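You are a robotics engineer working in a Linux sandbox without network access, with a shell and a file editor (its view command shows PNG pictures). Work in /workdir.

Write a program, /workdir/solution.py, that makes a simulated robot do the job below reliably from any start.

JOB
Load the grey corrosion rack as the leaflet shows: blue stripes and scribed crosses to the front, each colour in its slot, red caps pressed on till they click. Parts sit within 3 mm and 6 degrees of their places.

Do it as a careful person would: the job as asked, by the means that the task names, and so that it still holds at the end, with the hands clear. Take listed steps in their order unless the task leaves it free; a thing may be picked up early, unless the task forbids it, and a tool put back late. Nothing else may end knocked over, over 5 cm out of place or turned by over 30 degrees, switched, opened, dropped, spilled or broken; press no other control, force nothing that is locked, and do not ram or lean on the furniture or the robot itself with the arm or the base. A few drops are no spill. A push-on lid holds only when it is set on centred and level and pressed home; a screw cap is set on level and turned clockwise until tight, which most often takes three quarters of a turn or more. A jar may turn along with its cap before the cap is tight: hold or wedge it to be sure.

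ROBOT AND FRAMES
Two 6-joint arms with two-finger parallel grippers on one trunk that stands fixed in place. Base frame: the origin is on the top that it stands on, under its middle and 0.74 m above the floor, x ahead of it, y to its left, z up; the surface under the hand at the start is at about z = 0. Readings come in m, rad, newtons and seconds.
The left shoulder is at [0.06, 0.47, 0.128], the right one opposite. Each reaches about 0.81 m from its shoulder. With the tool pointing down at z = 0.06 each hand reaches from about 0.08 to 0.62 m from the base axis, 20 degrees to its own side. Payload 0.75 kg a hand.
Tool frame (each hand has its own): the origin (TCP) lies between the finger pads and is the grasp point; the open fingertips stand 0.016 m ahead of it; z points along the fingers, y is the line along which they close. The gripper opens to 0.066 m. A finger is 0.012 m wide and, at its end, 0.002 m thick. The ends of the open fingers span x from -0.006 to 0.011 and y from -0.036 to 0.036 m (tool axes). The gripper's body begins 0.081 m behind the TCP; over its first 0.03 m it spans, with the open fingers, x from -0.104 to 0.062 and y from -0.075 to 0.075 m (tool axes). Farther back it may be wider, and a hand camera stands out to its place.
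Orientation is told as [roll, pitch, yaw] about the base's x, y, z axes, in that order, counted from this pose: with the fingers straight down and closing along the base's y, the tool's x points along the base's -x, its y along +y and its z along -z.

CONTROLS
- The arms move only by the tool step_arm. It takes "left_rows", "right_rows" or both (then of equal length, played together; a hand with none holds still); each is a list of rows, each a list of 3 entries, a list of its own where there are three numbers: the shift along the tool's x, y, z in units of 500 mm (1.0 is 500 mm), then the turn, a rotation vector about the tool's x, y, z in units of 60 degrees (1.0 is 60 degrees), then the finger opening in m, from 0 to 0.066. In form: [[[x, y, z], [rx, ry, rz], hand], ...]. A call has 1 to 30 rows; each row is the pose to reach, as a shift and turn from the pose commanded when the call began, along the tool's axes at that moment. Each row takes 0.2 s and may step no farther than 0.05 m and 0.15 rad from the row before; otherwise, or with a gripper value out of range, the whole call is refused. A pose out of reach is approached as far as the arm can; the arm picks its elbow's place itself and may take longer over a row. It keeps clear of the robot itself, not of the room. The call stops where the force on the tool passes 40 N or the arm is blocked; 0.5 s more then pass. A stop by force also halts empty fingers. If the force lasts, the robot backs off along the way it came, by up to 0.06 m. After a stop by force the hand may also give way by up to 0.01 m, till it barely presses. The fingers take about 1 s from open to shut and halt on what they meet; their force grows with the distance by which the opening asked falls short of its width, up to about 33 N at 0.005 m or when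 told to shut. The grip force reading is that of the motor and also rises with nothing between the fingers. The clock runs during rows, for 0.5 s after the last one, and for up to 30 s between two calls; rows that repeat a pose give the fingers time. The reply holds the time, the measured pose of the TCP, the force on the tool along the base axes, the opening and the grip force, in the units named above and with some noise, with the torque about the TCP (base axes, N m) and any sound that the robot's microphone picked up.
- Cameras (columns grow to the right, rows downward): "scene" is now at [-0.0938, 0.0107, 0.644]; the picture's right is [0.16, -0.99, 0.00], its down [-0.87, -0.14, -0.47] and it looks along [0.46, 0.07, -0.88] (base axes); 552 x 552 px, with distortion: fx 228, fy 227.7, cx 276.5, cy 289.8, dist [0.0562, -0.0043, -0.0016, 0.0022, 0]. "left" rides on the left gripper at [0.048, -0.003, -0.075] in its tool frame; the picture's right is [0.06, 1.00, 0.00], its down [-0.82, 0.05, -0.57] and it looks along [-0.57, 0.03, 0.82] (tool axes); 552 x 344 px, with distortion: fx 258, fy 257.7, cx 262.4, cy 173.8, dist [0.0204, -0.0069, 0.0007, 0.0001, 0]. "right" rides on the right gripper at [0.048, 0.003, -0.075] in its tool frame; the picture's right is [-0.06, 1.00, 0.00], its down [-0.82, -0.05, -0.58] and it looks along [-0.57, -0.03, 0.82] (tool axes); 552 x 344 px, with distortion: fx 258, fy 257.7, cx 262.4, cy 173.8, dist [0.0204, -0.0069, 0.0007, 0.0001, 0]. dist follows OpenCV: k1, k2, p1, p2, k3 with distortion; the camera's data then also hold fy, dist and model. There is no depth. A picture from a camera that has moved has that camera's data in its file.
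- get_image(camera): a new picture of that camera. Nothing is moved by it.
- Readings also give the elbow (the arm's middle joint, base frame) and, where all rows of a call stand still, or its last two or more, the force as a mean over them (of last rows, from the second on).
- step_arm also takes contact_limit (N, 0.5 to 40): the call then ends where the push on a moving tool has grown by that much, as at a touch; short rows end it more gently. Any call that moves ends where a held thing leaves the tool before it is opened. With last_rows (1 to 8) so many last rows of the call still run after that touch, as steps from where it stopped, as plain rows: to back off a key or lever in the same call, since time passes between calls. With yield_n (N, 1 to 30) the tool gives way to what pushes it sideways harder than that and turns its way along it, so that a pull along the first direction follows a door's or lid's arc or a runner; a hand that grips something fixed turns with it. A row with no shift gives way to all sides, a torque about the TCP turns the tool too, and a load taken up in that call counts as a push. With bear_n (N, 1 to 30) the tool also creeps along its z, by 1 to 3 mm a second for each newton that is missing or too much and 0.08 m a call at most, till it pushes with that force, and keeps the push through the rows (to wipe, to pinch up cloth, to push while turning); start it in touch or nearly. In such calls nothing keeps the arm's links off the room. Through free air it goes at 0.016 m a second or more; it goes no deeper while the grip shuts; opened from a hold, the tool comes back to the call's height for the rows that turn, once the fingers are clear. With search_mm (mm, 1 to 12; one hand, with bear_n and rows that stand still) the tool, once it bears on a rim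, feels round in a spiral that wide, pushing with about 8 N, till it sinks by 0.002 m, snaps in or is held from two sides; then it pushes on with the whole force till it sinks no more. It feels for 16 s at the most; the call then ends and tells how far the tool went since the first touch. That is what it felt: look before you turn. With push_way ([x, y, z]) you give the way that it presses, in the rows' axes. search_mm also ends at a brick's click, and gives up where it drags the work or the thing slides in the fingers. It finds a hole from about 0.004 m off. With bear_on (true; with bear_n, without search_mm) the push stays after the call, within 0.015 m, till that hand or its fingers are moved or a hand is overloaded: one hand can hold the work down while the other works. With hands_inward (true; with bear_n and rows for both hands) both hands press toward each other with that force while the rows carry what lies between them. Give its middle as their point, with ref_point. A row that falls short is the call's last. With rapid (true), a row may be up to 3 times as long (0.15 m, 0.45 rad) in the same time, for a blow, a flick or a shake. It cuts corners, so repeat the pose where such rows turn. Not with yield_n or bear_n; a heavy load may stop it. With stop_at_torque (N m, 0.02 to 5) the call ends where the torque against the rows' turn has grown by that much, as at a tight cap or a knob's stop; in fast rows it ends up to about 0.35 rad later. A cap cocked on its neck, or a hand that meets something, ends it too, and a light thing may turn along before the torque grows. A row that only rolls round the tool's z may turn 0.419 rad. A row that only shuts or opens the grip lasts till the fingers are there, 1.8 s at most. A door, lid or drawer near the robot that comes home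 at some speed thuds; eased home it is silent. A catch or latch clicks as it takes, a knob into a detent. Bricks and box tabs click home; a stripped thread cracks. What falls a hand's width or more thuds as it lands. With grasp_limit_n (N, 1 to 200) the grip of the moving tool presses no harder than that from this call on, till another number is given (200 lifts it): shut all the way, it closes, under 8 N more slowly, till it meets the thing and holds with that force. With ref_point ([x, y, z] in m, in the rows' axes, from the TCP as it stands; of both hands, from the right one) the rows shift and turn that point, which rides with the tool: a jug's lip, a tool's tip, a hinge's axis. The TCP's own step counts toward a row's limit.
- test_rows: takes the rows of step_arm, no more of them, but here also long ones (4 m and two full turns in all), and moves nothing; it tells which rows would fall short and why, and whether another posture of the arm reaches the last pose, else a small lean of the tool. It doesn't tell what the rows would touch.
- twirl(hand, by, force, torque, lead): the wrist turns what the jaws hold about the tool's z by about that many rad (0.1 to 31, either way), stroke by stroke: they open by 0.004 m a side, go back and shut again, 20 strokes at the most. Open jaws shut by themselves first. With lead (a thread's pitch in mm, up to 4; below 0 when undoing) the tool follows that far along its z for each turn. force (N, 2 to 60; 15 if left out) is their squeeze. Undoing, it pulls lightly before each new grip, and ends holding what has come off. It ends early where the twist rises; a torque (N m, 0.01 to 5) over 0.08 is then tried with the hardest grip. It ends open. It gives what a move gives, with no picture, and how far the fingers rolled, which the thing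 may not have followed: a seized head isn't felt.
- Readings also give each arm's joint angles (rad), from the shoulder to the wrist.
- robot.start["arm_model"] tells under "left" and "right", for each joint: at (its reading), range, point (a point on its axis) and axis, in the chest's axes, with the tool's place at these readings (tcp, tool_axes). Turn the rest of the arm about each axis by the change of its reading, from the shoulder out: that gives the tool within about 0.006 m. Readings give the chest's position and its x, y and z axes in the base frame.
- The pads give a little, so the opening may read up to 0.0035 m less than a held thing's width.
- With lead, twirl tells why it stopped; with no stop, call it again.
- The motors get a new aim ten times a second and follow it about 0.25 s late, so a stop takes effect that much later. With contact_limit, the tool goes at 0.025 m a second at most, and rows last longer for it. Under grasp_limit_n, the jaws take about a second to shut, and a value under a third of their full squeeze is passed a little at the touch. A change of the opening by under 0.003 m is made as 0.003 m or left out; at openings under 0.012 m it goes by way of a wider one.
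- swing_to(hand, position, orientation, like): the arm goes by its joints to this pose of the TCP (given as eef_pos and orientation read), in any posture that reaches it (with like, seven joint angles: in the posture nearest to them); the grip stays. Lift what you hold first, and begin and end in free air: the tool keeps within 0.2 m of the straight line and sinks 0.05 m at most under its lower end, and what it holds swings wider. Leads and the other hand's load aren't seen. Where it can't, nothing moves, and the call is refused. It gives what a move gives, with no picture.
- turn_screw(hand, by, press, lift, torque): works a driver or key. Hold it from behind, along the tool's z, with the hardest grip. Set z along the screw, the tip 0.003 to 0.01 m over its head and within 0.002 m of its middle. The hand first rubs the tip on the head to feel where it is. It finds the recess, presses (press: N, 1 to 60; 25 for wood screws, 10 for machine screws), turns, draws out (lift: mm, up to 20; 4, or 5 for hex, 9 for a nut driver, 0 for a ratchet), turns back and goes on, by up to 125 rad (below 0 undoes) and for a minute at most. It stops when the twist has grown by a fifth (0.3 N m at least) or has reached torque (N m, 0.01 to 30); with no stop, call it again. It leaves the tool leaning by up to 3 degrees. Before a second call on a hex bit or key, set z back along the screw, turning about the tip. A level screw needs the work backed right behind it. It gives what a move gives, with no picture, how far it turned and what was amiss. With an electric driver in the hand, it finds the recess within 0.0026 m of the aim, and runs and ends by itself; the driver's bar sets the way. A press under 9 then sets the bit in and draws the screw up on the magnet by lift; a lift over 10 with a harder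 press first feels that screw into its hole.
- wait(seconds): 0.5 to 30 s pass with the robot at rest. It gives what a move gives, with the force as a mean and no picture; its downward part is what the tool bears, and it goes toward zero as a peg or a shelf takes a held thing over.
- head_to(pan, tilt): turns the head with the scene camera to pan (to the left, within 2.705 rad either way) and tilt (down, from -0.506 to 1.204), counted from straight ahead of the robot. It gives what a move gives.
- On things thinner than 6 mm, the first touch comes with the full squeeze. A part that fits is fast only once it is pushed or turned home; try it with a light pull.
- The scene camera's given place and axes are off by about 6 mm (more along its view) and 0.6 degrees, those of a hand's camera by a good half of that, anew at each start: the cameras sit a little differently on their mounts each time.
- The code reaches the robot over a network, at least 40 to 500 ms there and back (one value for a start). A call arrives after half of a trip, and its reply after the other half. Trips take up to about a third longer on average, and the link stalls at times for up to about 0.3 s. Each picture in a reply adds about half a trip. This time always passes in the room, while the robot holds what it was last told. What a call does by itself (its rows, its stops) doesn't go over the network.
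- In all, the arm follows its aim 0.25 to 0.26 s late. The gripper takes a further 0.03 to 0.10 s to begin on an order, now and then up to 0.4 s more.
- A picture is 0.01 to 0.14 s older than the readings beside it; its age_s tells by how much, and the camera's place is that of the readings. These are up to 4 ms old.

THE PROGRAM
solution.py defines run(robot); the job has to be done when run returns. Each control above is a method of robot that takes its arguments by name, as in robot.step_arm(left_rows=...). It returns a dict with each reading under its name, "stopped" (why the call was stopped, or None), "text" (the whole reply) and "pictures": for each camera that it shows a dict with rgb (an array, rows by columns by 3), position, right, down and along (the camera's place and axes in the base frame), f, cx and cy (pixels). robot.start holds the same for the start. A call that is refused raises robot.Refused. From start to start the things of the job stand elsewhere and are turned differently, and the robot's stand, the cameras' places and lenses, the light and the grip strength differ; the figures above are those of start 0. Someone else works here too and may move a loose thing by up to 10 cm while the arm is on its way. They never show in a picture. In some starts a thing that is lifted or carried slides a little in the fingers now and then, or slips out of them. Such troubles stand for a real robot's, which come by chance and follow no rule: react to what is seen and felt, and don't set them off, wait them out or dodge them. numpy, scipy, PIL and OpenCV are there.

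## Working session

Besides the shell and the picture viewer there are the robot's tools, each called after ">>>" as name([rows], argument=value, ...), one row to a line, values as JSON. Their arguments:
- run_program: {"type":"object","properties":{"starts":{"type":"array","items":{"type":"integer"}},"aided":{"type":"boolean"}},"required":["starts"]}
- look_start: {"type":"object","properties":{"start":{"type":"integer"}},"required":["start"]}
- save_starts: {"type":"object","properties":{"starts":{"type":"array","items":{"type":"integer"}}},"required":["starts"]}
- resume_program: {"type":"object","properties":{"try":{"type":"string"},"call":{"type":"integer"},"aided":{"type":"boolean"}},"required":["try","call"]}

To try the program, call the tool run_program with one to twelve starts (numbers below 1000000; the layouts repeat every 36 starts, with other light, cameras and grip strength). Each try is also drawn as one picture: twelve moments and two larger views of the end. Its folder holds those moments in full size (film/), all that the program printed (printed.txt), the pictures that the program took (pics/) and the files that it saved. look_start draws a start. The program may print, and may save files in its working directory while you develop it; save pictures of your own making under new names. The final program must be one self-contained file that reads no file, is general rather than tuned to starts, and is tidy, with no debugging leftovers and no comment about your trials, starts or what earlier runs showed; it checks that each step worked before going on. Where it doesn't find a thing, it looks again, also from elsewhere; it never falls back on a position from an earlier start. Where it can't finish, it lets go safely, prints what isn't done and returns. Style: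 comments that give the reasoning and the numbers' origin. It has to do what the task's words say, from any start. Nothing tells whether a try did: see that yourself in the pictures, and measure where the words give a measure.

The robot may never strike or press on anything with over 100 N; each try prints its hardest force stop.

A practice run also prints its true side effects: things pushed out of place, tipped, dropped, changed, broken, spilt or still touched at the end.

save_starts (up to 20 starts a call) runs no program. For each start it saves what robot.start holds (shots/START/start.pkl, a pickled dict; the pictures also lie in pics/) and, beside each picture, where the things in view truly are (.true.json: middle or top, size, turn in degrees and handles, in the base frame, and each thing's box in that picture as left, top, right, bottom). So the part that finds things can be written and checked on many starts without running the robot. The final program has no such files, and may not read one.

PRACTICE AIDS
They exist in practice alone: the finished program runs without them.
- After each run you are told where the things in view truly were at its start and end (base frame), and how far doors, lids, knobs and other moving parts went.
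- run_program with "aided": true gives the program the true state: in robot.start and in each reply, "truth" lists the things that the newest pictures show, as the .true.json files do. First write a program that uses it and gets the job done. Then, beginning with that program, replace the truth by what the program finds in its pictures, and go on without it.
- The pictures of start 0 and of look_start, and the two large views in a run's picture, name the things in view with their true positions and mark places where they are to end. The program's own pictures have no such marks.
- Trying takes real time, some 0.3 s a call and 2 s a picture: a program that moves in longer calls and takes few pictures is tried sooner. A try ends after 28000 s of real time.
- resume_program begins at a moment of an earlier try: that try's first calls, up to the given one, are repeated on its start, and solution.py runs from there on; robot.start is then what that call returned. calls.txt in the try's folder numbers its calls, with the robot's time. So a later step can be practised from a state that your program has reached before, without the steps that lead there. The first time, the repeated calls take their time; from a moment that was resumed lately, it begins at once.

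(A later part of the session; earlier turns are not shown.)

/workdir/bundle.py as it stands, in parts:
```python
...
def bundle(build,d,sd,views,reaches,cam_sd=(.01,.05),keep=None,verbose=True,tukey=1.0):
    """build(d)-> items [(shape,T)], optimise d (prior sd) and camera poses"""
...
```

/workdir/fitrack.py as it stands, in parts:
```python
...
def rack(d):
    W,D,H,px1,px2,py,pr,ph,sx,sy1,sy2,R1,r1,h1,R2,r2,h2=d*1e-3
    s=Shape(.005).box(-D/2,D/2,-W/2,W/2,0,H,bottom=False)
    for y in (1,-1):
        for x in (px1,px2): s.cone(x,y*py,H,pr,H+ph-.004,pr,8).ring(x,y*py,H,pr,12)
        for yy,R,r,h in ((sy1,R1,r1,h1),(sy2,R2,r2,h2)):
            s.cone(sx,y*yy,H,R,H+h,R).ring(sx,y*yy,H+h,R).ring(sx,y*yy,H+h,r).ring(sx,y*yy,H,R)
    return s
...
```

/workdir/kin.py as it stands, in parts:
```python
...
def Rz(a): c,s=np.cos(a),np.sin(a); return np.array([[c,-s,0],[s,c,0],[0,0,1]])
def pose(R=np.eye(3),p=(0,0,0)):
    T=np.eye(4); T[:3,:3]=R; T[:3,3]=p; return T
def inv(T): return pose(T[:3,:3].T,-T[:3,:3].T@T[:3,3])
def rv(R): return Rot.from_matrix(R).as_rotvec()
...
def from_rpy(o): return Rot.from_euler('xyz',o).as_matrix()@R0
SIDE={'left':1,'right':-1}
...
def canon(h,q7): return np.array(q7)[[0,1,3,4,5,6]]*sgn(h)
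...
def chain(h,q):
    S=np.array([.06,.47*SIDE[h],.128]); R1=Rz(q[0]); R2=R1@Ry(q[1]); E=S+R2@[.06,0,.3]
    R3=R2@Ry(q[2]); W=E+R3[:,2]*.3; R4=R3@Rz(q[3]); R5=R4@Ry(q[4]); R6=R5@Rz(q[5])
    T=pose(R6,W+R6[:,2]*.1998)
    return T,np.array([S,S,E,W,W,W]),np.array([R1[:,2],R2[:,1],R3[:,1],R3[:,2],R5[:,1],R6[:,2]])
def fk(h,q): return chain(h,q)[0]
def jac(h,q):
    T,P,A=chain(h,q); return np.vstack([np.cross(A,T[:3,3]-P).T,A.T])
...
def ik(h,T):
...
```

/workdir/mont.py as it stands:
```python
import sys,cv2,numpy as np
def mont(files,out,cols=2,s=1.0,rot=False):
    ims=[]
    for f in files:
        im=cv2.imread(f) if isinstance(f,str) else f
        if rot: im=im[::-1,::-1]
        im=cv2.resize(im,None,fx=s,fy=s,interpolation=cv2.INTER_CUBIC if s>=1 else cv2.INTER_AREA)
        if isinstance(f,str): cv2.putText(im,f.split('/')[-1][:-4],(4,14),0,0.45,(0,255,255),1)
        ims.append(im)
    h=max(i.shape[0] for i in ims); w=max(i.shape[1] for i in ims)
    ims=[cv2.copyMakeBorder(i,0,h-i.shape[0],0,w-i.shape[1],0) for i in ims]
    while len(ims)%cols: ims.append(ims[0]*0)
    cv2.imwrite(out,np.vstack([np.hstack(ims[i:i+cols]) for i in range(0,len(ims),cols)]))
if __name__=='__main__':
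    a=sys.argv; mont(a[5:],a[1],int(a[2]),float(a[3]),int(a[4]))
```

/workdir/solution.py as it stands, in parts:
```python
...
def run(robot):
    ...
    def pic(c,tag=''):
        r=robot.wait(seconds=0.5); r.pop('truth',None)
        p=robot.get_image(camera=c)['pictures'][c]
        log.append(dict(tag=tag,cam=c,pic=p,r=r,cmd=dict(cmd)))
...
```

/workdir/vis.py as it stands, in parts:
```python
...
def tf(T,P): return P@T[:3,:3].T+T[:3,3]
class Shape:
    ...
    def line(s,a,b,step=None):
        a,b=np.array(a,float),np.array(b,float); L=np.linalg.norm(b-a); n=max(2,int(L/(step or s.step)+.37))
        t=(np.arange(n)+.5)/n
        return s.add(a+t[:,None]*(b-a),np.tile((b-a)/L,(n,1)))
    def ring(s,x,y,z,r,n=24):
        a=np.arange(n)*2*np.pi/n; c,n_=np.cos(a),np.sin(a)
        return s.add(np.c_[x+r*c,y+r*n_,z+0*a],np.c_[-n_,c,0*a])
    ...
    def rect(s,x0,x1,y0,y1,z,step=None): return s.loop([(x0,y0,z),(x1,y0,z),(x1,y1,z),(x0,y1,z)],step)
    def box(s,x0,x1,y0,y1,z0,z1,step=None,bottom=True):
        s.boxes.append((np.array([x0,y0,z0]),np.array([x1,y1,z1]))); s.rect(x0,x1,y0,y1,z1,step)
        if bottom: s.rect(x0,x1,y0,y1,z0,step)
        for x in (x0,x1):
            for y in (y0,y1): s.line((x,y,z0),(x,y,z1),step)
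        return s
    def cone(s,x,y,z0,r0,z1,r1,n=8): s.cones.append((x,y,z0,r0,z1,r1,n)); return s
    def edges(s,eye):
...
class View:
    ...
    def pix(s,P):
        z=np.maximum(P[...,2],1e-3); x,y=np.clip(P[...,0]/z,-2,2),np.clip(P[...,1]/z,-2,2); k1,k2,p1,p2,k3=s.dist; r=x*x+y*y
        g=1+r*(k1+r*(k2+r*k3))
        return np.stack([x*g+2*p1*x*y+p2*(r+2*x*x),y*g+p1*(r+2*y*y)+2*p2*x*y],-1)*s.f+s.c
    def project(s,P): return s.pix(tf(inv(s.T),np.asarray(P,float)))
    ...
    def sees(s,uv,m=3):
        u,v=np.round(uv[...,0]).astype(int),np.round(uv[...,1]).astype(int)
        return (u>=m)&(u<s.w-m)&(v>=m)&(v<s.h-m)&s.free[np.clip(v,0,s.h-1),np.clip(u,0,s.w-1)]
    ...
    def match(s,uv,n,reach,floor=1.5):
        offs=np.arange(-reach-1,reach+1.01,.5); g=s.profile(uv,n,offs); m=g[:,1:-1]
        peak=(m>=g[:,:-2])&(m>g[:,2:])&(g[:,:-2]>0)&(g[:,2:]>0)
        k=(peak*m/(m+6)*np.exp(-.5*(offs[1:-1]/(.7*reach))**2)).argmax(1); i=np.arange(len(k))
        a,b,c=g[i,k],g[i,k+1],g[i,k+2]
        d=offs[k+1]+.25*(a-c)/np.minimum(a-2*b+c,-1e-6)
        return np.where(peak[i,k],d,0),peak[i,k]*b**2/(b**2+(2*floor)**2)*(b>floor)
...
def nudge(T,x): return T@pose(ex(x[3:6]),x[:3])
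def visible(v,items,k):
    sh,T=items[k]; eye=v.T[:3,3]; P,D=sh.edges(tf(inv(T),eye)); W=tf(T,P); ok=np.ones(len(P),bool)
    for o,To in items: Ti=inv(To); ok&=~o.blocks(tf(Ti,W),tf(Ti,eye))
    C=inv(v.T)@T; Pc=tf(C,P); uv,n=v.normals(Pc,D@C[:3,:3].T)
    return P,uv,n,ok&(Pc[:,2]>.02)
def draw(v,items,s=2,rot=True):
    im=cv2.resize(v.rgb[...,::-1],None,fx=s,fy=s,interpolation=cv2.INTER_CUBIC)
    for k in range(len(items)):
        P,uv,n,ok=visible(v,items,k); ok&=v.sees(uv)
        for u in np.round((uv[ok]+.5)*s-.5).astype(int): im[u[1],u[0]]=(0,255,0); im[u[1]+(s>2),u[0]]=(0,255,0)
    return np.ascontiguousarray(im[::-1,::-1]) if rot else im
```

View /workdir/v/a.png

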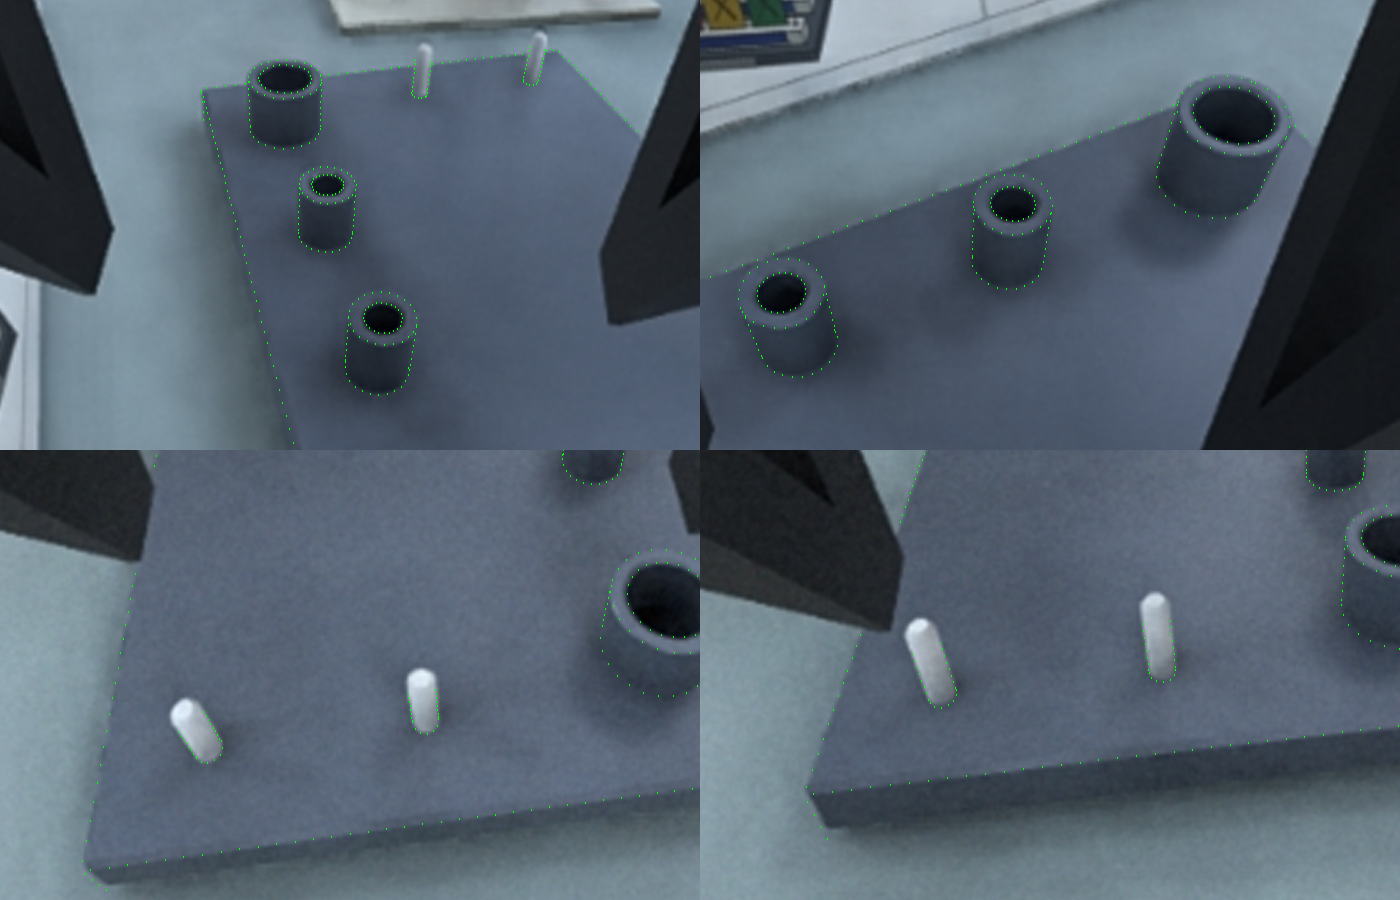

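```bash
cd /workdir; cat >> kin.py <<'E'
def gravity(h,q):
    T,P,A=chain(h,q); z=T[:3,2]; S,E,W=P[0],P[2],P[3]
    masses=[(.79,S+.68*(E-S),1),(.32,E+.35*(W-E),2),(.41,E+.84*(W-E),3),(.115,W+.047*z,4),(.85,W+.125*z-.017*T[:3,0],5)]
    tau=np.zeros(6)
    for m,c,j in masses: tau[:j+1]+=(np.cross(c-P[:j+1],[0,0,-9.81*m])*A[:j+1]).sum(1)
    return tau
def q_fine(h,r):
    q=canon(h,r[h+'_joint angles']); T=pose(from_rpy(r[h+'_orientation']),r[h+'_eef_pos'])
    F=fk(h,q); J=jac(h,q); e=np.r_[T[:3,3]-F[:3,3],rv(T[:3,:3]@F[:3,:3].T)]
    w=np.r_[[1/.0001]*3,[1/.0004]*3]
    return q+np.linalg.solve(J.T@(J*w[:,None]**2)+np.eye(6)/.0005**2,J.T@(e*w**2))
E
cat > fit4.py <<'E'
from fitrack import *
from bundle import bundle
from scipy.optimize import least_squares
L,d,good=pickle.load(open('v/L3.pkl','rb'))
Tr=pose(Rz(0.0),(.379,.098,0))
def prep(idx):
  for i in idx:
    e=L[i];h=e['cam'];r=e['r']; e['q']=q_fine(h,r); e['tau']=gravity(h,e['q'])
    e['mount']=inv(pose(from_rpy(r[h+'_orientation']),r[h+'_eef_pos']))@e['v'].read
prep(range(len(L)))
M={h:pose(Rot.from_matrix([e['mount'][:3,:3] for e in L if e['cam']==h]).mean().as_matrix(),np.mean([e['mount'][:3,3] for e in L if e['cam']==h],0)) for h in SIDE}
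print(M['left'][:3,3]*1e3,np.std([e['mount'][:3,3] for e in L if e['cam']=='left'],0)*1e3, np.std([(fk(e['cam'],e['q'])[:3,3]-e['r'][e['cam']+'_eef_pos']) for e in L],0)*1e3)
def pred(x,e):
    h=e['cam']; a=x[4:22] if h=='left' else x[22:40]
    C=nudge(fk(h,e['q']+a[:6]+a[6:12]*e['tau'])@M[h],a[12:18])
    C=inv(pose(Rz(x[2]),(x[0],x[1],x[40])))@C; C[:3,3]*=1+x[3]
    return Tr@C
sd=np.r_[1,1,1,.05,np.tile(np.r_[[.03]*6,[.01,.01,.01,.05,.05,.05],[.003]*3,[.006]*3],2),.01]
x0=np.zeros(41); x0[:2]=.379,.098
def res(x,idx):
    out=[(x-x0)/sd]
    for i in idx:
        e=L[i];E=inv(e['v'].T)@pred(x,e); dv=np.r_[E[:3,3],rv(E[:3,:3])]
        C=np.linalg.inv(e['v'].H)+np.diag([.0003]*3+[.001]*3)**2
        out.append(np.linalg.cholesky(np.linalg.inv(C)).T@dv)
    return np.concatenate(out)
x=least_squares(res,x0,args=(good,),loss='soft_l1').x
for i in range(len(L)):
    if i not in good: L[i]['v'].T=pred(x,L[i])
for e in L: e['v'].prior=pred(x,e)
d,s=bundle(lambda d:[(rack(d),Tr)],d,np.where(np.arange(17)==5,.001,1),[e['v'] for e in L],[4,3,2,1.5,1.5],verbose=False,cam_sd=(.003,.01)); print(d)
idx=list(range(27))+list(range(57,len(L)))
sol=least_squares(res,x,args=(idx,),loss='soft_l1'); x=sol.x; s=np.sqrt(np.diag(np.linalg.inv(sol.jac.T@sol.jac)))
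print('rack',x[[0,1,2,3,40]]*1e3,s[[0,1,2,3,40]]*1e3)
for a in (4,22):
    for n,k in (('off',0),('flex',6),('mount',12)): print(n,x[a+k:a+k+6]*1e3,'+-',s[a+k:a+k+6]*1e3)
for i in range(len(L)):
    e=L[i];E=inv(pred(x,e))@e['v'].T; P=np.array([0,0,.2]); R=e['v'].T[:3,:3]
    if i%2==0: print(i,e['tag'],'at20cm',R@(tf(E,P)-P)*1e3,'rot mrad',R@rv(E[:3,:3])*1e3,'tau',e['tau'],int(e['v'].stat[0]))
pickle.dump((L,d,x,M),open('v/L4.pkl','wb'))
E
python3 fit4.py
```

```text
[ 48.41  -1.72 -74.31] [0.7  0.64 0.22] [0.07 0.14 0.05]
[307.71 206.87  23.83 -70.78  -5.27 126.     3.96  26.    70.25 111.16  34.75  17.1   12.26  27.13  11.29   6.38  25.2 ]
rack [353.32  94.35  -0.14  -7.54  -0.98] [0.61 0.64 1.38 0.99 1.07]
off [ 18.63  -0.08  -1.7  -51.52  28.4  -24.12] +- [1.47 3.67 9.88 0.55 1.45 6.41]
flex [ 0.    0.01  1.3  -4.39 -7.   15.28] +- [10.    0.27  2.23  2.83  4.07 50.29]
mount [-2.6   0.84 -4.41  0.04  2.31  1.09] +- [0.39 0.57 0.73 0.91 3.61 5.1 ]
off [-14.04  -3.67   6.72  39.12  29.51 -14.44] +- [ 1.11  4.19 12.42  0.74  1.83  6.37]
flex [ 0.    0.06 -0.81 -1.31 -4.66  2.59] +- [10.    0.31  2.71  3.28  4.23 49.57]
mount [ -0.31  -2.34   1.37 -10.72  -1.2   -1.43] +- [0.44 0.7  0.72 1.58 3.62 5.02]
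0 rack at20cm [-0.48  0.04  0.03] rot mrad [ 0.42 -1.49  0.09] tau [ 0.    8.27  4.08  0.39 -0.04 -0.  ] 282
2 rack at20cm [ 0.03  0.2  -0.09] rot mrad [-1.27  1.77  1.16] tau [ 0.    9.03  3.97  0.34 -0.01 -0.  ] 358
4 rack at20cm [ 0.05  0.31 -0.54] rot mrad [-1.5  -3.61 -2.95] tau [ 0.    5.8   4.36 -0.2   0.19  0.  ] 317
6 rack at20cm [ 0.1  -0.19  0.11] rot mrad [ 1.68 -1.56 -1.71] tau [ 0.    7.32  4.24 -0.15  0.15  0.  ] 196
8 rack at20cm [ 0.27  0.12 -0.25] rot mrad [-2.12  4.31 -1.37] tau [ 0.    7.    4.28  0.08  0.1  -0.  ] 342
10 rack at20cm [0.13 0.25 0.13] rot mrad [-2.9   0.67 -0.29] tau [ 0.    8.57  3.95  0.12  0.   -0.  ] 384
12 rack at20cm [-0.34  0.01  0.01] rot mrad [ 3.34 -1.71 -1.95] tau [ 0.    7.83  4.21 -0.04  0.08  0.  ] 299
14 rack at20cm [0.11 0.25 0.12] rot mrad [-1.65  0.25 -1.67] tau [ 0.    6.8   4.16 -0.22  0.01  0.  ] 208
16 rack at20cm [0.22 0.34 0.12] rot mrad [-5.13  3.29 -0.66] tau [ 0.    7.21  4.28 -0.14  0.09  0.  ] 265
18 rack at20cm [ 0.37 -0.21  0.33] rot mrad [ 0.05 -6.79  0.24] tau [ 0.    6.56  4.   -0.41  0.11  0.  ] 116
20 rack at20cm [-0.31  0.59 -0.07] rot mrad [-3.36 -0.15 -0.01] tau [ 0.    8.1   4.07 -0.08 -0.    0.  ] 327
22 rack at20cm [0.02 0.12 0.24] rot mrad [-1.14  0.97  0.56] tau [ 0.    8.62  4.1   0.37 -0.03 -0.  ] 327
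24 rack at20cm [-0.13 -0.13 -0.06] rot mrad [ 1.62 -1.65  0.25] tau [ 0.    6.39  4.18 -0.02  0.03  0.  ] 342
26 rack at20cm [-0.09 -0.22 -0.19] rot mrad [ 1.55 -6.28  0.32] tau [ 0.    5.89  4.18 -0.07  0.21  0.  ] 250
28 step at20cm [ 0.05 -0.15 -0.1 ] rot mrad [ 1.16 -5.69  0.78] tau [ 0.    5.88  4.18 -0.07  0.21  0.  ] 248
30 step at20cm [-0.08 -0.37 -0.01] rot mrad [ 2.25 -5.5   0.77] tau [ 0.    5.88  4.19 -0.07  0.21  0.  ] 240
32 step at20cm [-0.34 -0.36 -0.15] rot mrad [ 1.79 -5.5   0.37] tau [ 0.    5.9   4.2  -0.07  0.22  0.  ] 229
34 step at20cm [-0.34 -0.36  0.01] rot mrad [ 2.01 -5.95 -0.33] tau [ 0.    5.9   4.2  -0.07  0.22  0.  ] 229
36 step at20cm [-0.07 -0.19 -0.1 ] rot mrad [ 1.86 -6.17  0.4 ] tau [ 0.    5.88  4.19 -0.07  0.21  0.  ] 242
38 step at20cm [ 0.05 -0.1  -0.1 ] rot mrad [ 0.49 -6.54  0.15] tau [ 0.    5.86  4.18 -0.07  0.21  0.  ] 244
40 step at20cm [ 0.17 -0.32 -0.25] rot mrad [ 1.28 -6.86 -0.48] tau [ 0.    5.8   4.17 -0.07  0.21  0.  ] 254
42 step at20cm [ 0.04 -0.26 -0.34] rot mrad [ 0.78 -7.67 -0.5 ] tau [ 0.    5.77  4.17 -0.07  0.21  0.  ] 260
44 step at20cm [ 0.19 -0.42 -0.24] rot mrad [ 0.39 -6.38  0.39] tau [ 0.    5.76  4.18 -0.07  0.21  0.  ] 257
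46 step at20cm [ 0.08 -0.42 -0.12] rot mrad [ 1.51 -7.76 -0.19] tau [ 0.    5.79  4.2  -0.07  0.22  0.  ] 261
48 step at20cm [ 0.06 -0.18  0.02] rot mrad [ 2.44 -7.32  0.23] tau [ 0.    5.8   4.2  -0.07  0.22  0.  ] 249
50 step at20cm [-0.01 -0.43 -0.16] rot mrad [ 1.49 -7.46  0.25] tau [ 0.    5.8   4.21 -0.07  0.22  0.  ] 251
52 step at20cm [-0.1  -0.28 -0.05] rot mrad [ 1.06 -6.7   0.3 ] tau [ 0.    5.81  4.22 -0.07  0.22  0.  ] 258
54 step at20cm [-0.12 -0.26 -0.13] rot mrad [ 1.12 -6.11  0.49] tau [ 0.    5.81  4.22 -0.07  0.22  0.  ] 255
56 step at20cm [ 0.03 -0.07 -0.37] rot mrad [ 3.37 -5.54  0.28] tau [ 0.    5.82  4.23 -0.07  0.23  0.  ] 233
58 rack at20cm [ 0.21  0.11 -0.13] rot mrad [2.57 1.78 2.29] tau [ 0.    8.29  4.43 -0.19  0.25  0.  ] 429
60 rack at20cm [ 0.25  0.76 -0.48] rot mrad [-1.11 -4.38  0.1 ] tau [ 0.    6.13  4.51  0.35  0.38 -0.  ] 278
62 rack at20cm [ 0.32 -0.16  0.26] rot mrad [ 0.26  5.48 -0.67] tau [ 0.    7.01  4.41 -0.38  0.3   0.  ] 401
64 rack at20cm [-0.4   0.11  0.2 ] rot mrad [ 3.52  4.   -1.26] tau [ 0.    9.49  4.28  0.58  0.09 -0.  ] 292
66 rack at20cm [-0.37  0.06 -0.36] rot mrad [-2.69 -9.09 -0.57] tau [ 0.    7.58  4.53 -0.04  0.5   0.  ] 328
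68 rack at20cm [0.18 0.31 0.78] rot mrad [-5.86  6.62  0.31] tau [ 0.    9.22  4.11  0.63 -0.07 -0.  ] 258
70 rack at20cm [ 0.67 -0.53 -0.12] rot mrad [4.8  4.26 1.75] tau [ 0.    7.88  4.29  0.43  0.1  -0.  ] 272
72 rack at20cm [-0.79  0.24 -0.83] rot mrad [ 0.63 -7.87  1.3 ] tau [ 0.    8.63  4.35 -0.01  0.17  0.  ] 317
74 rack at20cm [-0.4  -0.19 -0.13] rot mrad [-2.44 -4.58 -3.62] tau [ 0.    9.28  4.25  0.57  0.06 -0.  ] 136
```

```bash
cd /workdir
cat > gb.py <<'E'
import pickle
from vis import *
from mont import mont
np.set_printoptions(precision=2,suppress=True,linewidth=190)
def load5(path):
    out=[]
    for e in pickle.load(open(path,'rb')):
        out.append(mk(e['pic'],e['cam'],e['r'],e['tag']))
    return out
def mk(p,h,r,tag=''):
    v=View(p); v.hand=h; v.tag=tag; v.r=r
    if h!='scene':
        v.q=q_fine(h,r); v.tau=gravity(h,v.q); v.opening=r[h+'_opening']
    return v
def load4(path,M):
    out=[]
    for tag,r in pickle.load(open(path,'rb')):
        if tag!='pic': last=r; continue
        h=list(r['pictures'])[0]; v=mk(r['pictures'][h],h,last)
        if h!='scene':
            qs=ik(h,v.read@inv(M[h])); v.q=min(qs,key=lambda q:abs(q-v.q).sum()); v.tau=gravity(h,v.q); out.append(v)
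    return out
def campose(a,v,M):
    a=a[:18] if v.hand=='left' else a[18:36]
    return nudge(fk(v.hand,v.q+a[:6]+a[6:12]*v.tau)@M[v.hand],a[12:18])
ASD=np.tile(np.r_[[.03]*6,[.001,.001,.002,.01,.01,.001],[.003]*3,[.006]*3],2)
def gb(build,d,sd,a,asd,views,M,reaches,slack=(.0003,.001),fit=None,verbose=False,a0=None):
    d=np.array(d,float); d0=d.copy(); nd=len(d); sd=np.broadcast_to(sd,d.shape); a=a.copy(); a0=a.copy() if a0 is None else a0
    ssd=np.repeat(slack,3); N=nd+36
    for v in views: v.sl=getattr(v,'sl',np.zeros(6))
    for reach in reaches:
        items=build(d); alts=[build(d+np.eye(nd)[j]*sd[j]*1e-3) if sd[j]>0 else None for j in range(nd)]; B=[]
        for v in views:
            T0=campose(a,v,M); v.T=nudge(T0,v.sl); eye=v.T[:3,3]; A=np.zeros((6,36)); Js,rs,ws=[],[],[]
            for j in (range(18) if v.hand=='left' else range(18,36)):
                E=inv(T0)@campose(a+np.eye(36)[j]*asd[j]*1e-3,v,M); A[:,j]=np.r_[E[:3,3],rv(E[:3,:3])]/1e-3
            for k in (fit or range(len(items))):
                P,uv,n,ok=visible(v,items,k); ok&=v.sees(uv)
                if ok.sum()<1: continue
                W=tf(items[k][1],P[ok]); uv,n=uv[ok],n[ok]; r,w=v.match(uv,n,reach); J=np.zeros((len(r),nd)); C=np.zeros((len(r),6))
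                for j in range(nd):
                    if alts[j] is None: continue
                    sh,T=alts[j][k]; Pj=sh.edges(tf(inv(T),eye))[0]
                    if len(Pj)==len(P): J[:,j]=((v.project(tf(T,Pj[ok]))-uv)*n).sum(1)/1e-3
                for j in range(6): C[:,j]=((v.pix(tf(inv(nudge(v.T,np.eye(6)[j]*1e-5)),W))-uv)*n).sum(1)/1e-5
                Js.append(np.c_[J,C@A,C*ssd]); rs.append(r); ws.append(w)
            if Js: B.append([v,np.vstack(Js),np.concatenate(rs),np.concatenate(ws),np.zeros(6)])
        x=np.zeros(N)
        for it in range(5):
            H=np.eye(N); g=np.r_[(d0-d)/np.maximum(sd,1e-12),(a0-a)/np.maximum(asd,1e-12)]; res=[]; keep=[]
            for b in B:
                v,J,r,w,s=b; e=r-J@np.r_[x,s]; c=max(reach/(2+it),.5); ww=w/(1+(e/c)**2)**2/c**2*.3
                h=J.T@(J*ww[:,None]); k=J.T@(ww*r); h[N:,N:]+=np.eye(6); k[N:]-=v.sl/ssd; S=np.linalg.inv(h[N:,N:])
                H+=h[:N,:N]-h[:N,N:]@S@h[N:,:N]; g+=k[:N]-h[:N,N:]@S@k[N:]; keep.append((S,h,k)); res.append(e[w>.3]); v.stat=(int((w*(abs(e)<.7)).sum()),len(e))
            x=np.linalg.solve(H,g)
            for b,(S,h,k) in zip(B,keep): b[4]=S@(k[N:]-h[N:,:N]@x)
        d+=x[:nd]*sd; a+=x[nd:]*asd
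        for b in B: b[0].sl=b[0].sl+b[4]*ssd
        if verbose: print(reach,'med',round(np.median(abs(np.concatenate(res))),3),d)
    for v in views: v.T=nudge(campose(a,v,M),v.sl)
    s=np.sqrt(np.diag(np.linalg.inv(H))); gb.med=np.median(abs(np.concatenate(res)))
    return d,s[:nd]*sd,a,s[nd:]*asd
def setmasks(V):
    for h in SIDE:
        m=np.percentile([v.rgb.max(-1) for v in V if v.hand==h and v.opening>.06],80,axis=0)<70
        m=cv2.dilate(m.astype(np.uint8),np.ones((5,5)))>0
        for v in V:
            if v.hand==h: v.free=~m
E
cat > fit5.py <<'E'
from gb import *
L,d,x,M=pickle.load(open('v/L4.pkl','rb'))
V=[v for v in load5('runs/005_start0/log.pkl') if v.tag in('rack','gripper')]+load4('runs/004_start0/log.pkl',M)[:-1]; setmasks(V)
def rack(d):
    W,D,H,px1,px2,py,pr,ph,sx,sy1,sy2,R1,r1,h1,R2,r2,h2,ch,X,Y,yaw,pt=d*1e-3
    s=Shape(.005); s.boxes.append((np.array([-D/2+ch/2,-W/2+ch/2,0]),np.array([D/2-ch/2,W/2-ch/2,H-ch/2])))
    for k in (1,-1):
        s.line((k*D/2,-W/2+.005,H-ch),(k*D/2,W/2-.005,H-ch)).line((-D/2+.005,k*W/2,H-ch),(D/2-.005,k*W/2,H-ch))
        s.line((k*(D/2-ch),-W/2+.005,H),(k*(D/2-ch),W/2-.005,H)).line((-D/2+.005,k*(W/2-ch),H),(D/2-.005,k*(W/2-ch),H))
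    s.P=np.zeros((0,3)); s.D=s.P; s.rect(-D/2+ch/2,D/2-ch/2,-W/2+ch/2,W/2-ch/2,H-ch/2)
    for y in (1,-1):
        for x in (px1,px2): s.cone(x,y*py,H,pr,H+ph-.003,pr,8).ring(x,y*py,H,pr,12).cone(x,y*py,H+ph-.003,pr,H+ph,pt,0).ring(x,y*py,H+ph,pt,8)
        for yy,R,r,h in ((sy1,R1,r1,h1),(sy2,R2,r2,h2)):
            s.cone(sx,y*yy,H,R,H+h,R).ring(sx,y*yy,H+h,R).ring(sx,y*yy,H+h,r).ring(sx,y*yy,H,R)
    return [(s,pose(Rz(yaw),(X,Y,0)))]
d=np.r_[d*1.007,2,353.3,94.3,0,2]; d[7]=30; d[2]=23
sd=np.ones(len(d))*2; sd[17]=0;sd[21]=.3
if __name__=='__main__':
  a=x[4:40]; U=V[:46]
  d,s,a,sa=gb(rack,d,sd,a,ASD,U,M,[3,3,2,2,1.5,1.5,1.5],a0=a*0)
  print('W,D,H,px1,px2,py,pr,ph,sx,sy1,sy2,R1,r1,h1,R2,r2,h2,ch,X,Y,yaw,pt\n',d,'\n',s,gb.med)
  for k in range(0,36,6): print(a[k:k+6]*1e3,sa[k:k+6]*1e3)
  print(np.std([v.sl for v in U],0)*1e3)
  for v in V[46:]: v.T=campose(a,v,M)
  pickle.dump((V,d,a,M),open('v/L5.pkl','wb'))
E
python3 fit5.py
```

```text
W,D,H,px1,px2,py,pr,ph,sx,sy1,sy2,R1,r1,h1,R2,r2,h2,ch,X,Y,yaw,pt
 [312.05 211.5   23.26 -71.79  -5.8  126.92   4.    28.51  70.26 111.99  34.99  17.16  12.35  27.53  11.34   6.38  25.43   2.   354.24  94.33   0.35   2.71] 
 [0.26 0.18 0.75 0.08 0.06 0.11 0.02 0.09 0.07 0.1  0.04 0.03 0.04 0.07 0.03 0.03 0.06 0.   0.47 0.46 0.94 0.04] 0.21998373595132423
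[ 18.48  -2.68   1.72 -50.54  28.6  -24.3 ] [1.08 2.76 6.15 0.43 1.15 5.97]
[ 0.    0.06  0.35 -2.19 -3.   -0.  ] [1.   0.2  1.36 2.13 3.04 1.  ]
[-2.75  0.42 -3.35  0.2   2.87  1.48] [0.34 0.42 0.55 0.68 3.38 4.8 ]
[-14.3   -7.36   5.18  38.78  28.9  -15.93] [0.84 2.79 6.68 0.52 1.32 5.99]
[ 0.    0.32 -0.35  0.5  -3.27 -0.  ] [1.   0.2  1.41 2.22 2.8  1.  ]
[ -0.02  -2.61   1.98 -10.65  -2.97  -2.86] [0.37 0.51 0.5  1.08 3.44 4.8 ]
[0.11 0.1  0.11 0.34 0.31 0.3 ]
```

```bash
cd /workdir; cat > fit6.py <<'E'
from gb import *
V,dr,a,M=pickle.load(open('v/L5.pkl','rb'))
def bar(d):
    x0,x1,L,H,hy,hr,s0,s1,y1,y2,sl,st,z0,z1,sy=d[:15]*1e-3
    s=Shape(.005).box(x0,x1,-L,L,0,H,bottom=False)
    s.boxes.append((np.array([x0-st,-sy,z0]),np.array([x0,sy,z1]))); s.rect(x0-st,x0,-sy,sy,z1); s.line((x0-st,-sy,z0),(x0-st,sy,z0))
    for k in (1,-1):
        s.ring(0,k*hy,H,hr,16); s.line((x0-st,k*sy,z0),(x0-st,k*sy,z1))
        for y in (y1,y2): s.rect(s0,s1,k*y-sl,k*y+sl,H)
    return s
def bars(d):
    s=bar(d); return [(s,pose(Rz(d[k+2]*1e-3),(d[k]*1e-3,d[k+1]*1e-3,0))) for k in (15,18)]
d=np.array([-15,15,138,22,127,5,-3,3,29,87,26,1.5,5,19,115,429,463,-87,513,424,-35.])
if __name__=='__main__':
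  U=V[-7:]
  sd=np.r_[np.zeros(15),np.ones(6)*5]
  d,s,_,_=gb(bars,d,sd,a,ASD*.05,U,M,[5,4,3,3]); print(d)
  sd[:15]=1; sd[[2,3]]=.3
  d,s,_,_=gb(bars,d,sd,a,ASD*.05,U,M,[3,3,2,2,1.5,1.5,1.5]); print('x0,x1,L,H,hy,hr,s0,s1,y1,y2,sl,st,z0,z1,sy\n',d,'\n',s,gb.med)
  mont([draw(U[i],bars(d),3)[a:a+600,b:b+800] for i,a,b in ((4,300,700),(5,280,550),(6,420,350),(3,430,100))],'v/a.png',2)
E
python3 fit6.py
```

```text
[-15.    15.   138.    22.   127.     5.    -3.     3.    29.    87.    26.     1.5    5.    19.   115.   426.72 463.32 -91.64 511.61 424.17 -28.37]
x0,x1,L,H,hy,hr,s0,s1,y1,y2,sl,st,z0,z1,sy
 [-14.16  16.07 138.07  22.07 127.19   4.46  -0.56   5.05  30.09  86.66  25.85  -0.01   4.77  21.9  114.26 422.72 463.41 -91.3  507.39 424.62 -25.25] 
 [0.1  0.11 0.19 0.25 0.18 0.06 0.11 0.11 0.12 0.45 0.12 0.05 0.3  0.25 0.23 0.37 0.61 1.82 0.4  0.69 1.86] 0.11557325238838426
```

View /workdir/v/a.png

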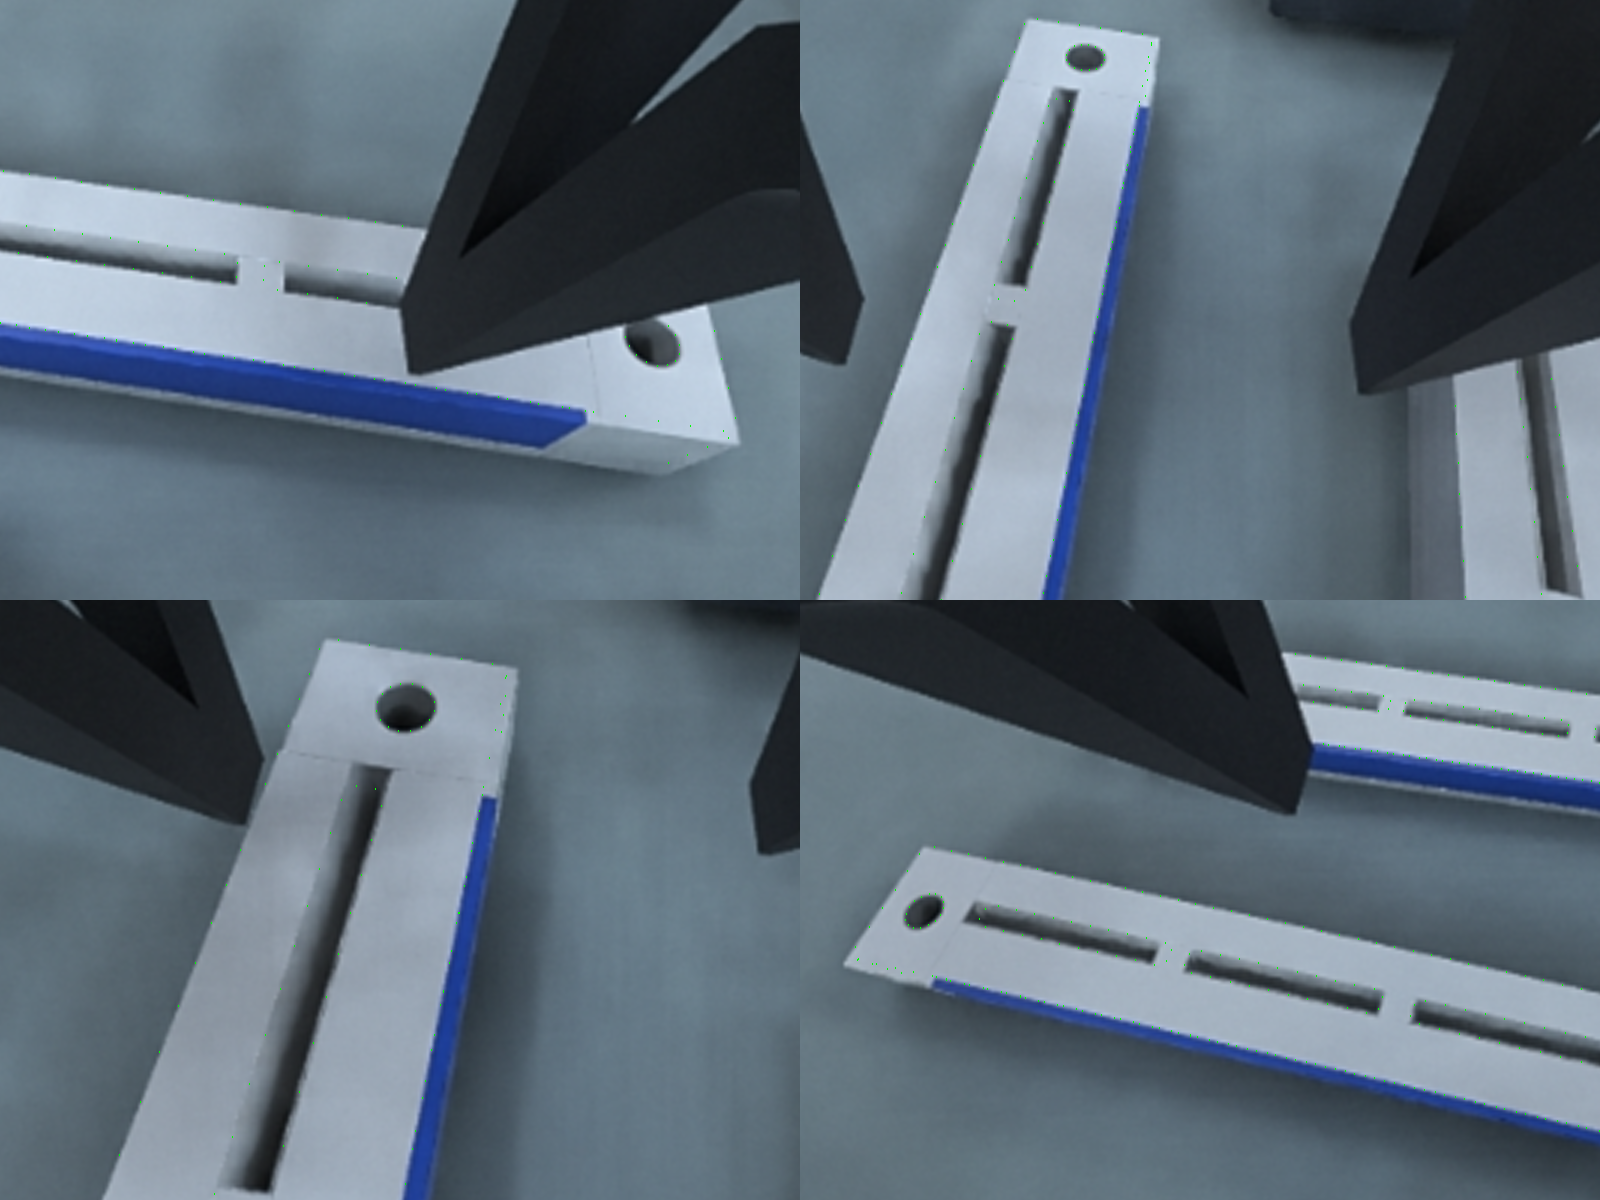

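```bash
cd /workdir; cat > fit7.py <<'E'
from gb import *
V,dr,a,M=pickle.load(open('v/L5.pkl','rb'))
names='tubeR tuber rodR rodr rodh fR fr fz1 fz0 fs capR caph capc capt TW TD TH ax ay aR ar ah bx by1 by2 bR br bh cx cy cR cr ch'.split()
def things(d):
    p=dict(zip(names,d*1e-3)); g=type('g',(),p); e=d[len(names):]*1e-3
    tube=Shape().cone(0,0,0,g.tubeR,.1,g.tubeR,20).ring(0,0,.1,g.tubeR).ring(0,0,.1,g.tuber)
    rod=Shape().cone(0,0,0,g.rodR,g.rodh,g.rodR,20).ring(0,0,g.rodh,g.rodR,16).cone(0,0,g.rodh,g.rodr,.094,g.rodr,5).ring(0,0,.094,g.rodr,16)
    fun=Shape().cone(0,0,0,g.fs,g.fz0,g.fs,10).cone(0,0,g.fz0,g.fs,g.fz1,g.fR,12).cone(0,0,g.fz1,g.fR,.072,g.fR,3).ring(0,0,.072,g.fR,40).ring(0,0,.072,g.fr,40).ring(0,0,0,g.fs,8).ring(0,0,g.fz1,g.fR,40)
    cap=Shape().cone(0,0,0,g.capR,g.caph-g.capc,g.capR,8).ring(0,0,0,g.capR,16).cone(0,0,g.caph-g.capc,g.capR,g.caph,g.capt,0).ring(0,0,g.caph,g.capt,16)
    tray=Shape(.005).box(-g.TD/2,g.TD/2,-g.TW/2,g.TW/2,0,g.TH,bottom=False)
    for x,y,R,r,h in ((g.ax,g.ay,g.aR,g.ar,g.ah),(g.ax,-g.ay,g.aR,g.ar,g.ah),(g.bx,g.by1,g.bR,g.br,g.bh),(g.bx,g.by2,g.bR,g.br,g.bh),(g.cx,g.cy,g.cR,g.cr,g.ch),(g.cx,-g.cy,g.cR,g.cr,g.ch)):
        tray.cone(x,y,g.TH,R,h,R,4).ring(x,y,h,R).ring(x,y,h,r).ring(x,y,g.TH,R)
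    at=lambda k,z:pose(np.eye(3),(e[k],e[k+1],z))
    return [(tube,at(0,.01)),(tube,at(2,.01)),(rod,at(4,.01)),(rod,at(6,.01)),(fun,at(8,.01)),(fun,at(10,0)),(cap,at(12,.01)),(cap,at(14,.01)),(tray,pose(Rz(e[18]),(e[16],e[17],0)))]
d=np.r_[12,10,6,4.5,82,27,25,64,28,3.5,7.5,20,2,5.5,190,220,10,82,47.5,17,14,26,-83,-25,-75,12,8,28,0,47.5,9,4.5,32,
  np.array([328,-185,320,-280,163,-244,159,-294,218,-155,475,-324,172,-144,167,-194,242,-226])-np.tile([6,0],9),-87.]
if __name__=='__main__':
  U=V[-12:-7]+V[46:47]+[V[i] for i in (0,3,9,2)]; n=len(names)
  sd=np.r_[np.zeros(n),np.ones(19)*4]
  d,s,_,_=gb(things,d,sd,a,ASD*.05,U,M,[6,5,4,3]); print(d[n:])
  sd[:n]=2; sd[16]=.1; sd[:n][[0,2,5,10]]=.3
  d,s,_,_=gb(things,d,sd,a,ASD*.05,U,M,[3,3,2,2,1.5,1.5,1.5]); print({k:round(float(x),1) for k,x in zip(names,d)},'\n',d[n:],gb.med)
  mont([draw(U[i],things(d),3)[a:a+620,b:b+800] for i,a,b in ((0,400,450),(1,220,620),(2,280,300),(3,100,500))],'v/a.png',2)
  pickle.dump(d,open('v/d7.pkl','wb'))
E
sed -i 's/im\[u\[1\],u\[0\]\]=(0,255,0); im\[u\[1\]+(s>2),u\[0\]\]=(0,255,0)/im[u[1]:u[1]+1+(s>1),u[0]:u[0]+1+(s>1)]=(0,255,0)/' vis.py; python3 fit7.py
```

```text
[ 321.74 -184.08  313.95 -279.85  156.63 -243.95  152.33 -293.68  212.   -154.02  468.49 -324.02  164.85 -144.98  161.04 -192.97  235.24 -224.84  -84.18]
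{'tubeR': 12.0, 'tuber': 9.6, 'rodR': 6.0, 'rodr': 3.9, 'rodh': 81.0, 'fR': 26.8, 'fr': 24.9, 'fz1': 62.0, 'fz0': 29.8, 'fs': 4.1, 'capR': 7.1, 'caph': 16.8, 'capc': 2.0, 'capt': 7.4, 'TW': 197.8, 'TD': 218.6, 'TH': 9.9, 'ax': 83.3, 'ay': 48.0, 'aR': 17.9, 'ar': 14.0, 'ah': 24.6, 'bx': -81.3, 'by1': -24.8, 'by2': -74.5, 'bR': 11.5, 'br': 8.2, 'bh': 27.4, 'cx': -1.5, 'cy': 47.7, 'cR': 10.1, 'cr': 5.2, 'ch': 35.2} 
 [ 321.36 -184.2   313.56 -279.62  156.57 -243.71  152.34 -293.4   211.97 -154.12  468.38 -324.17  164.53 -145.31  160.62 -193.07  234.67 -225.31  -81.39] 0.3613742739144654
```

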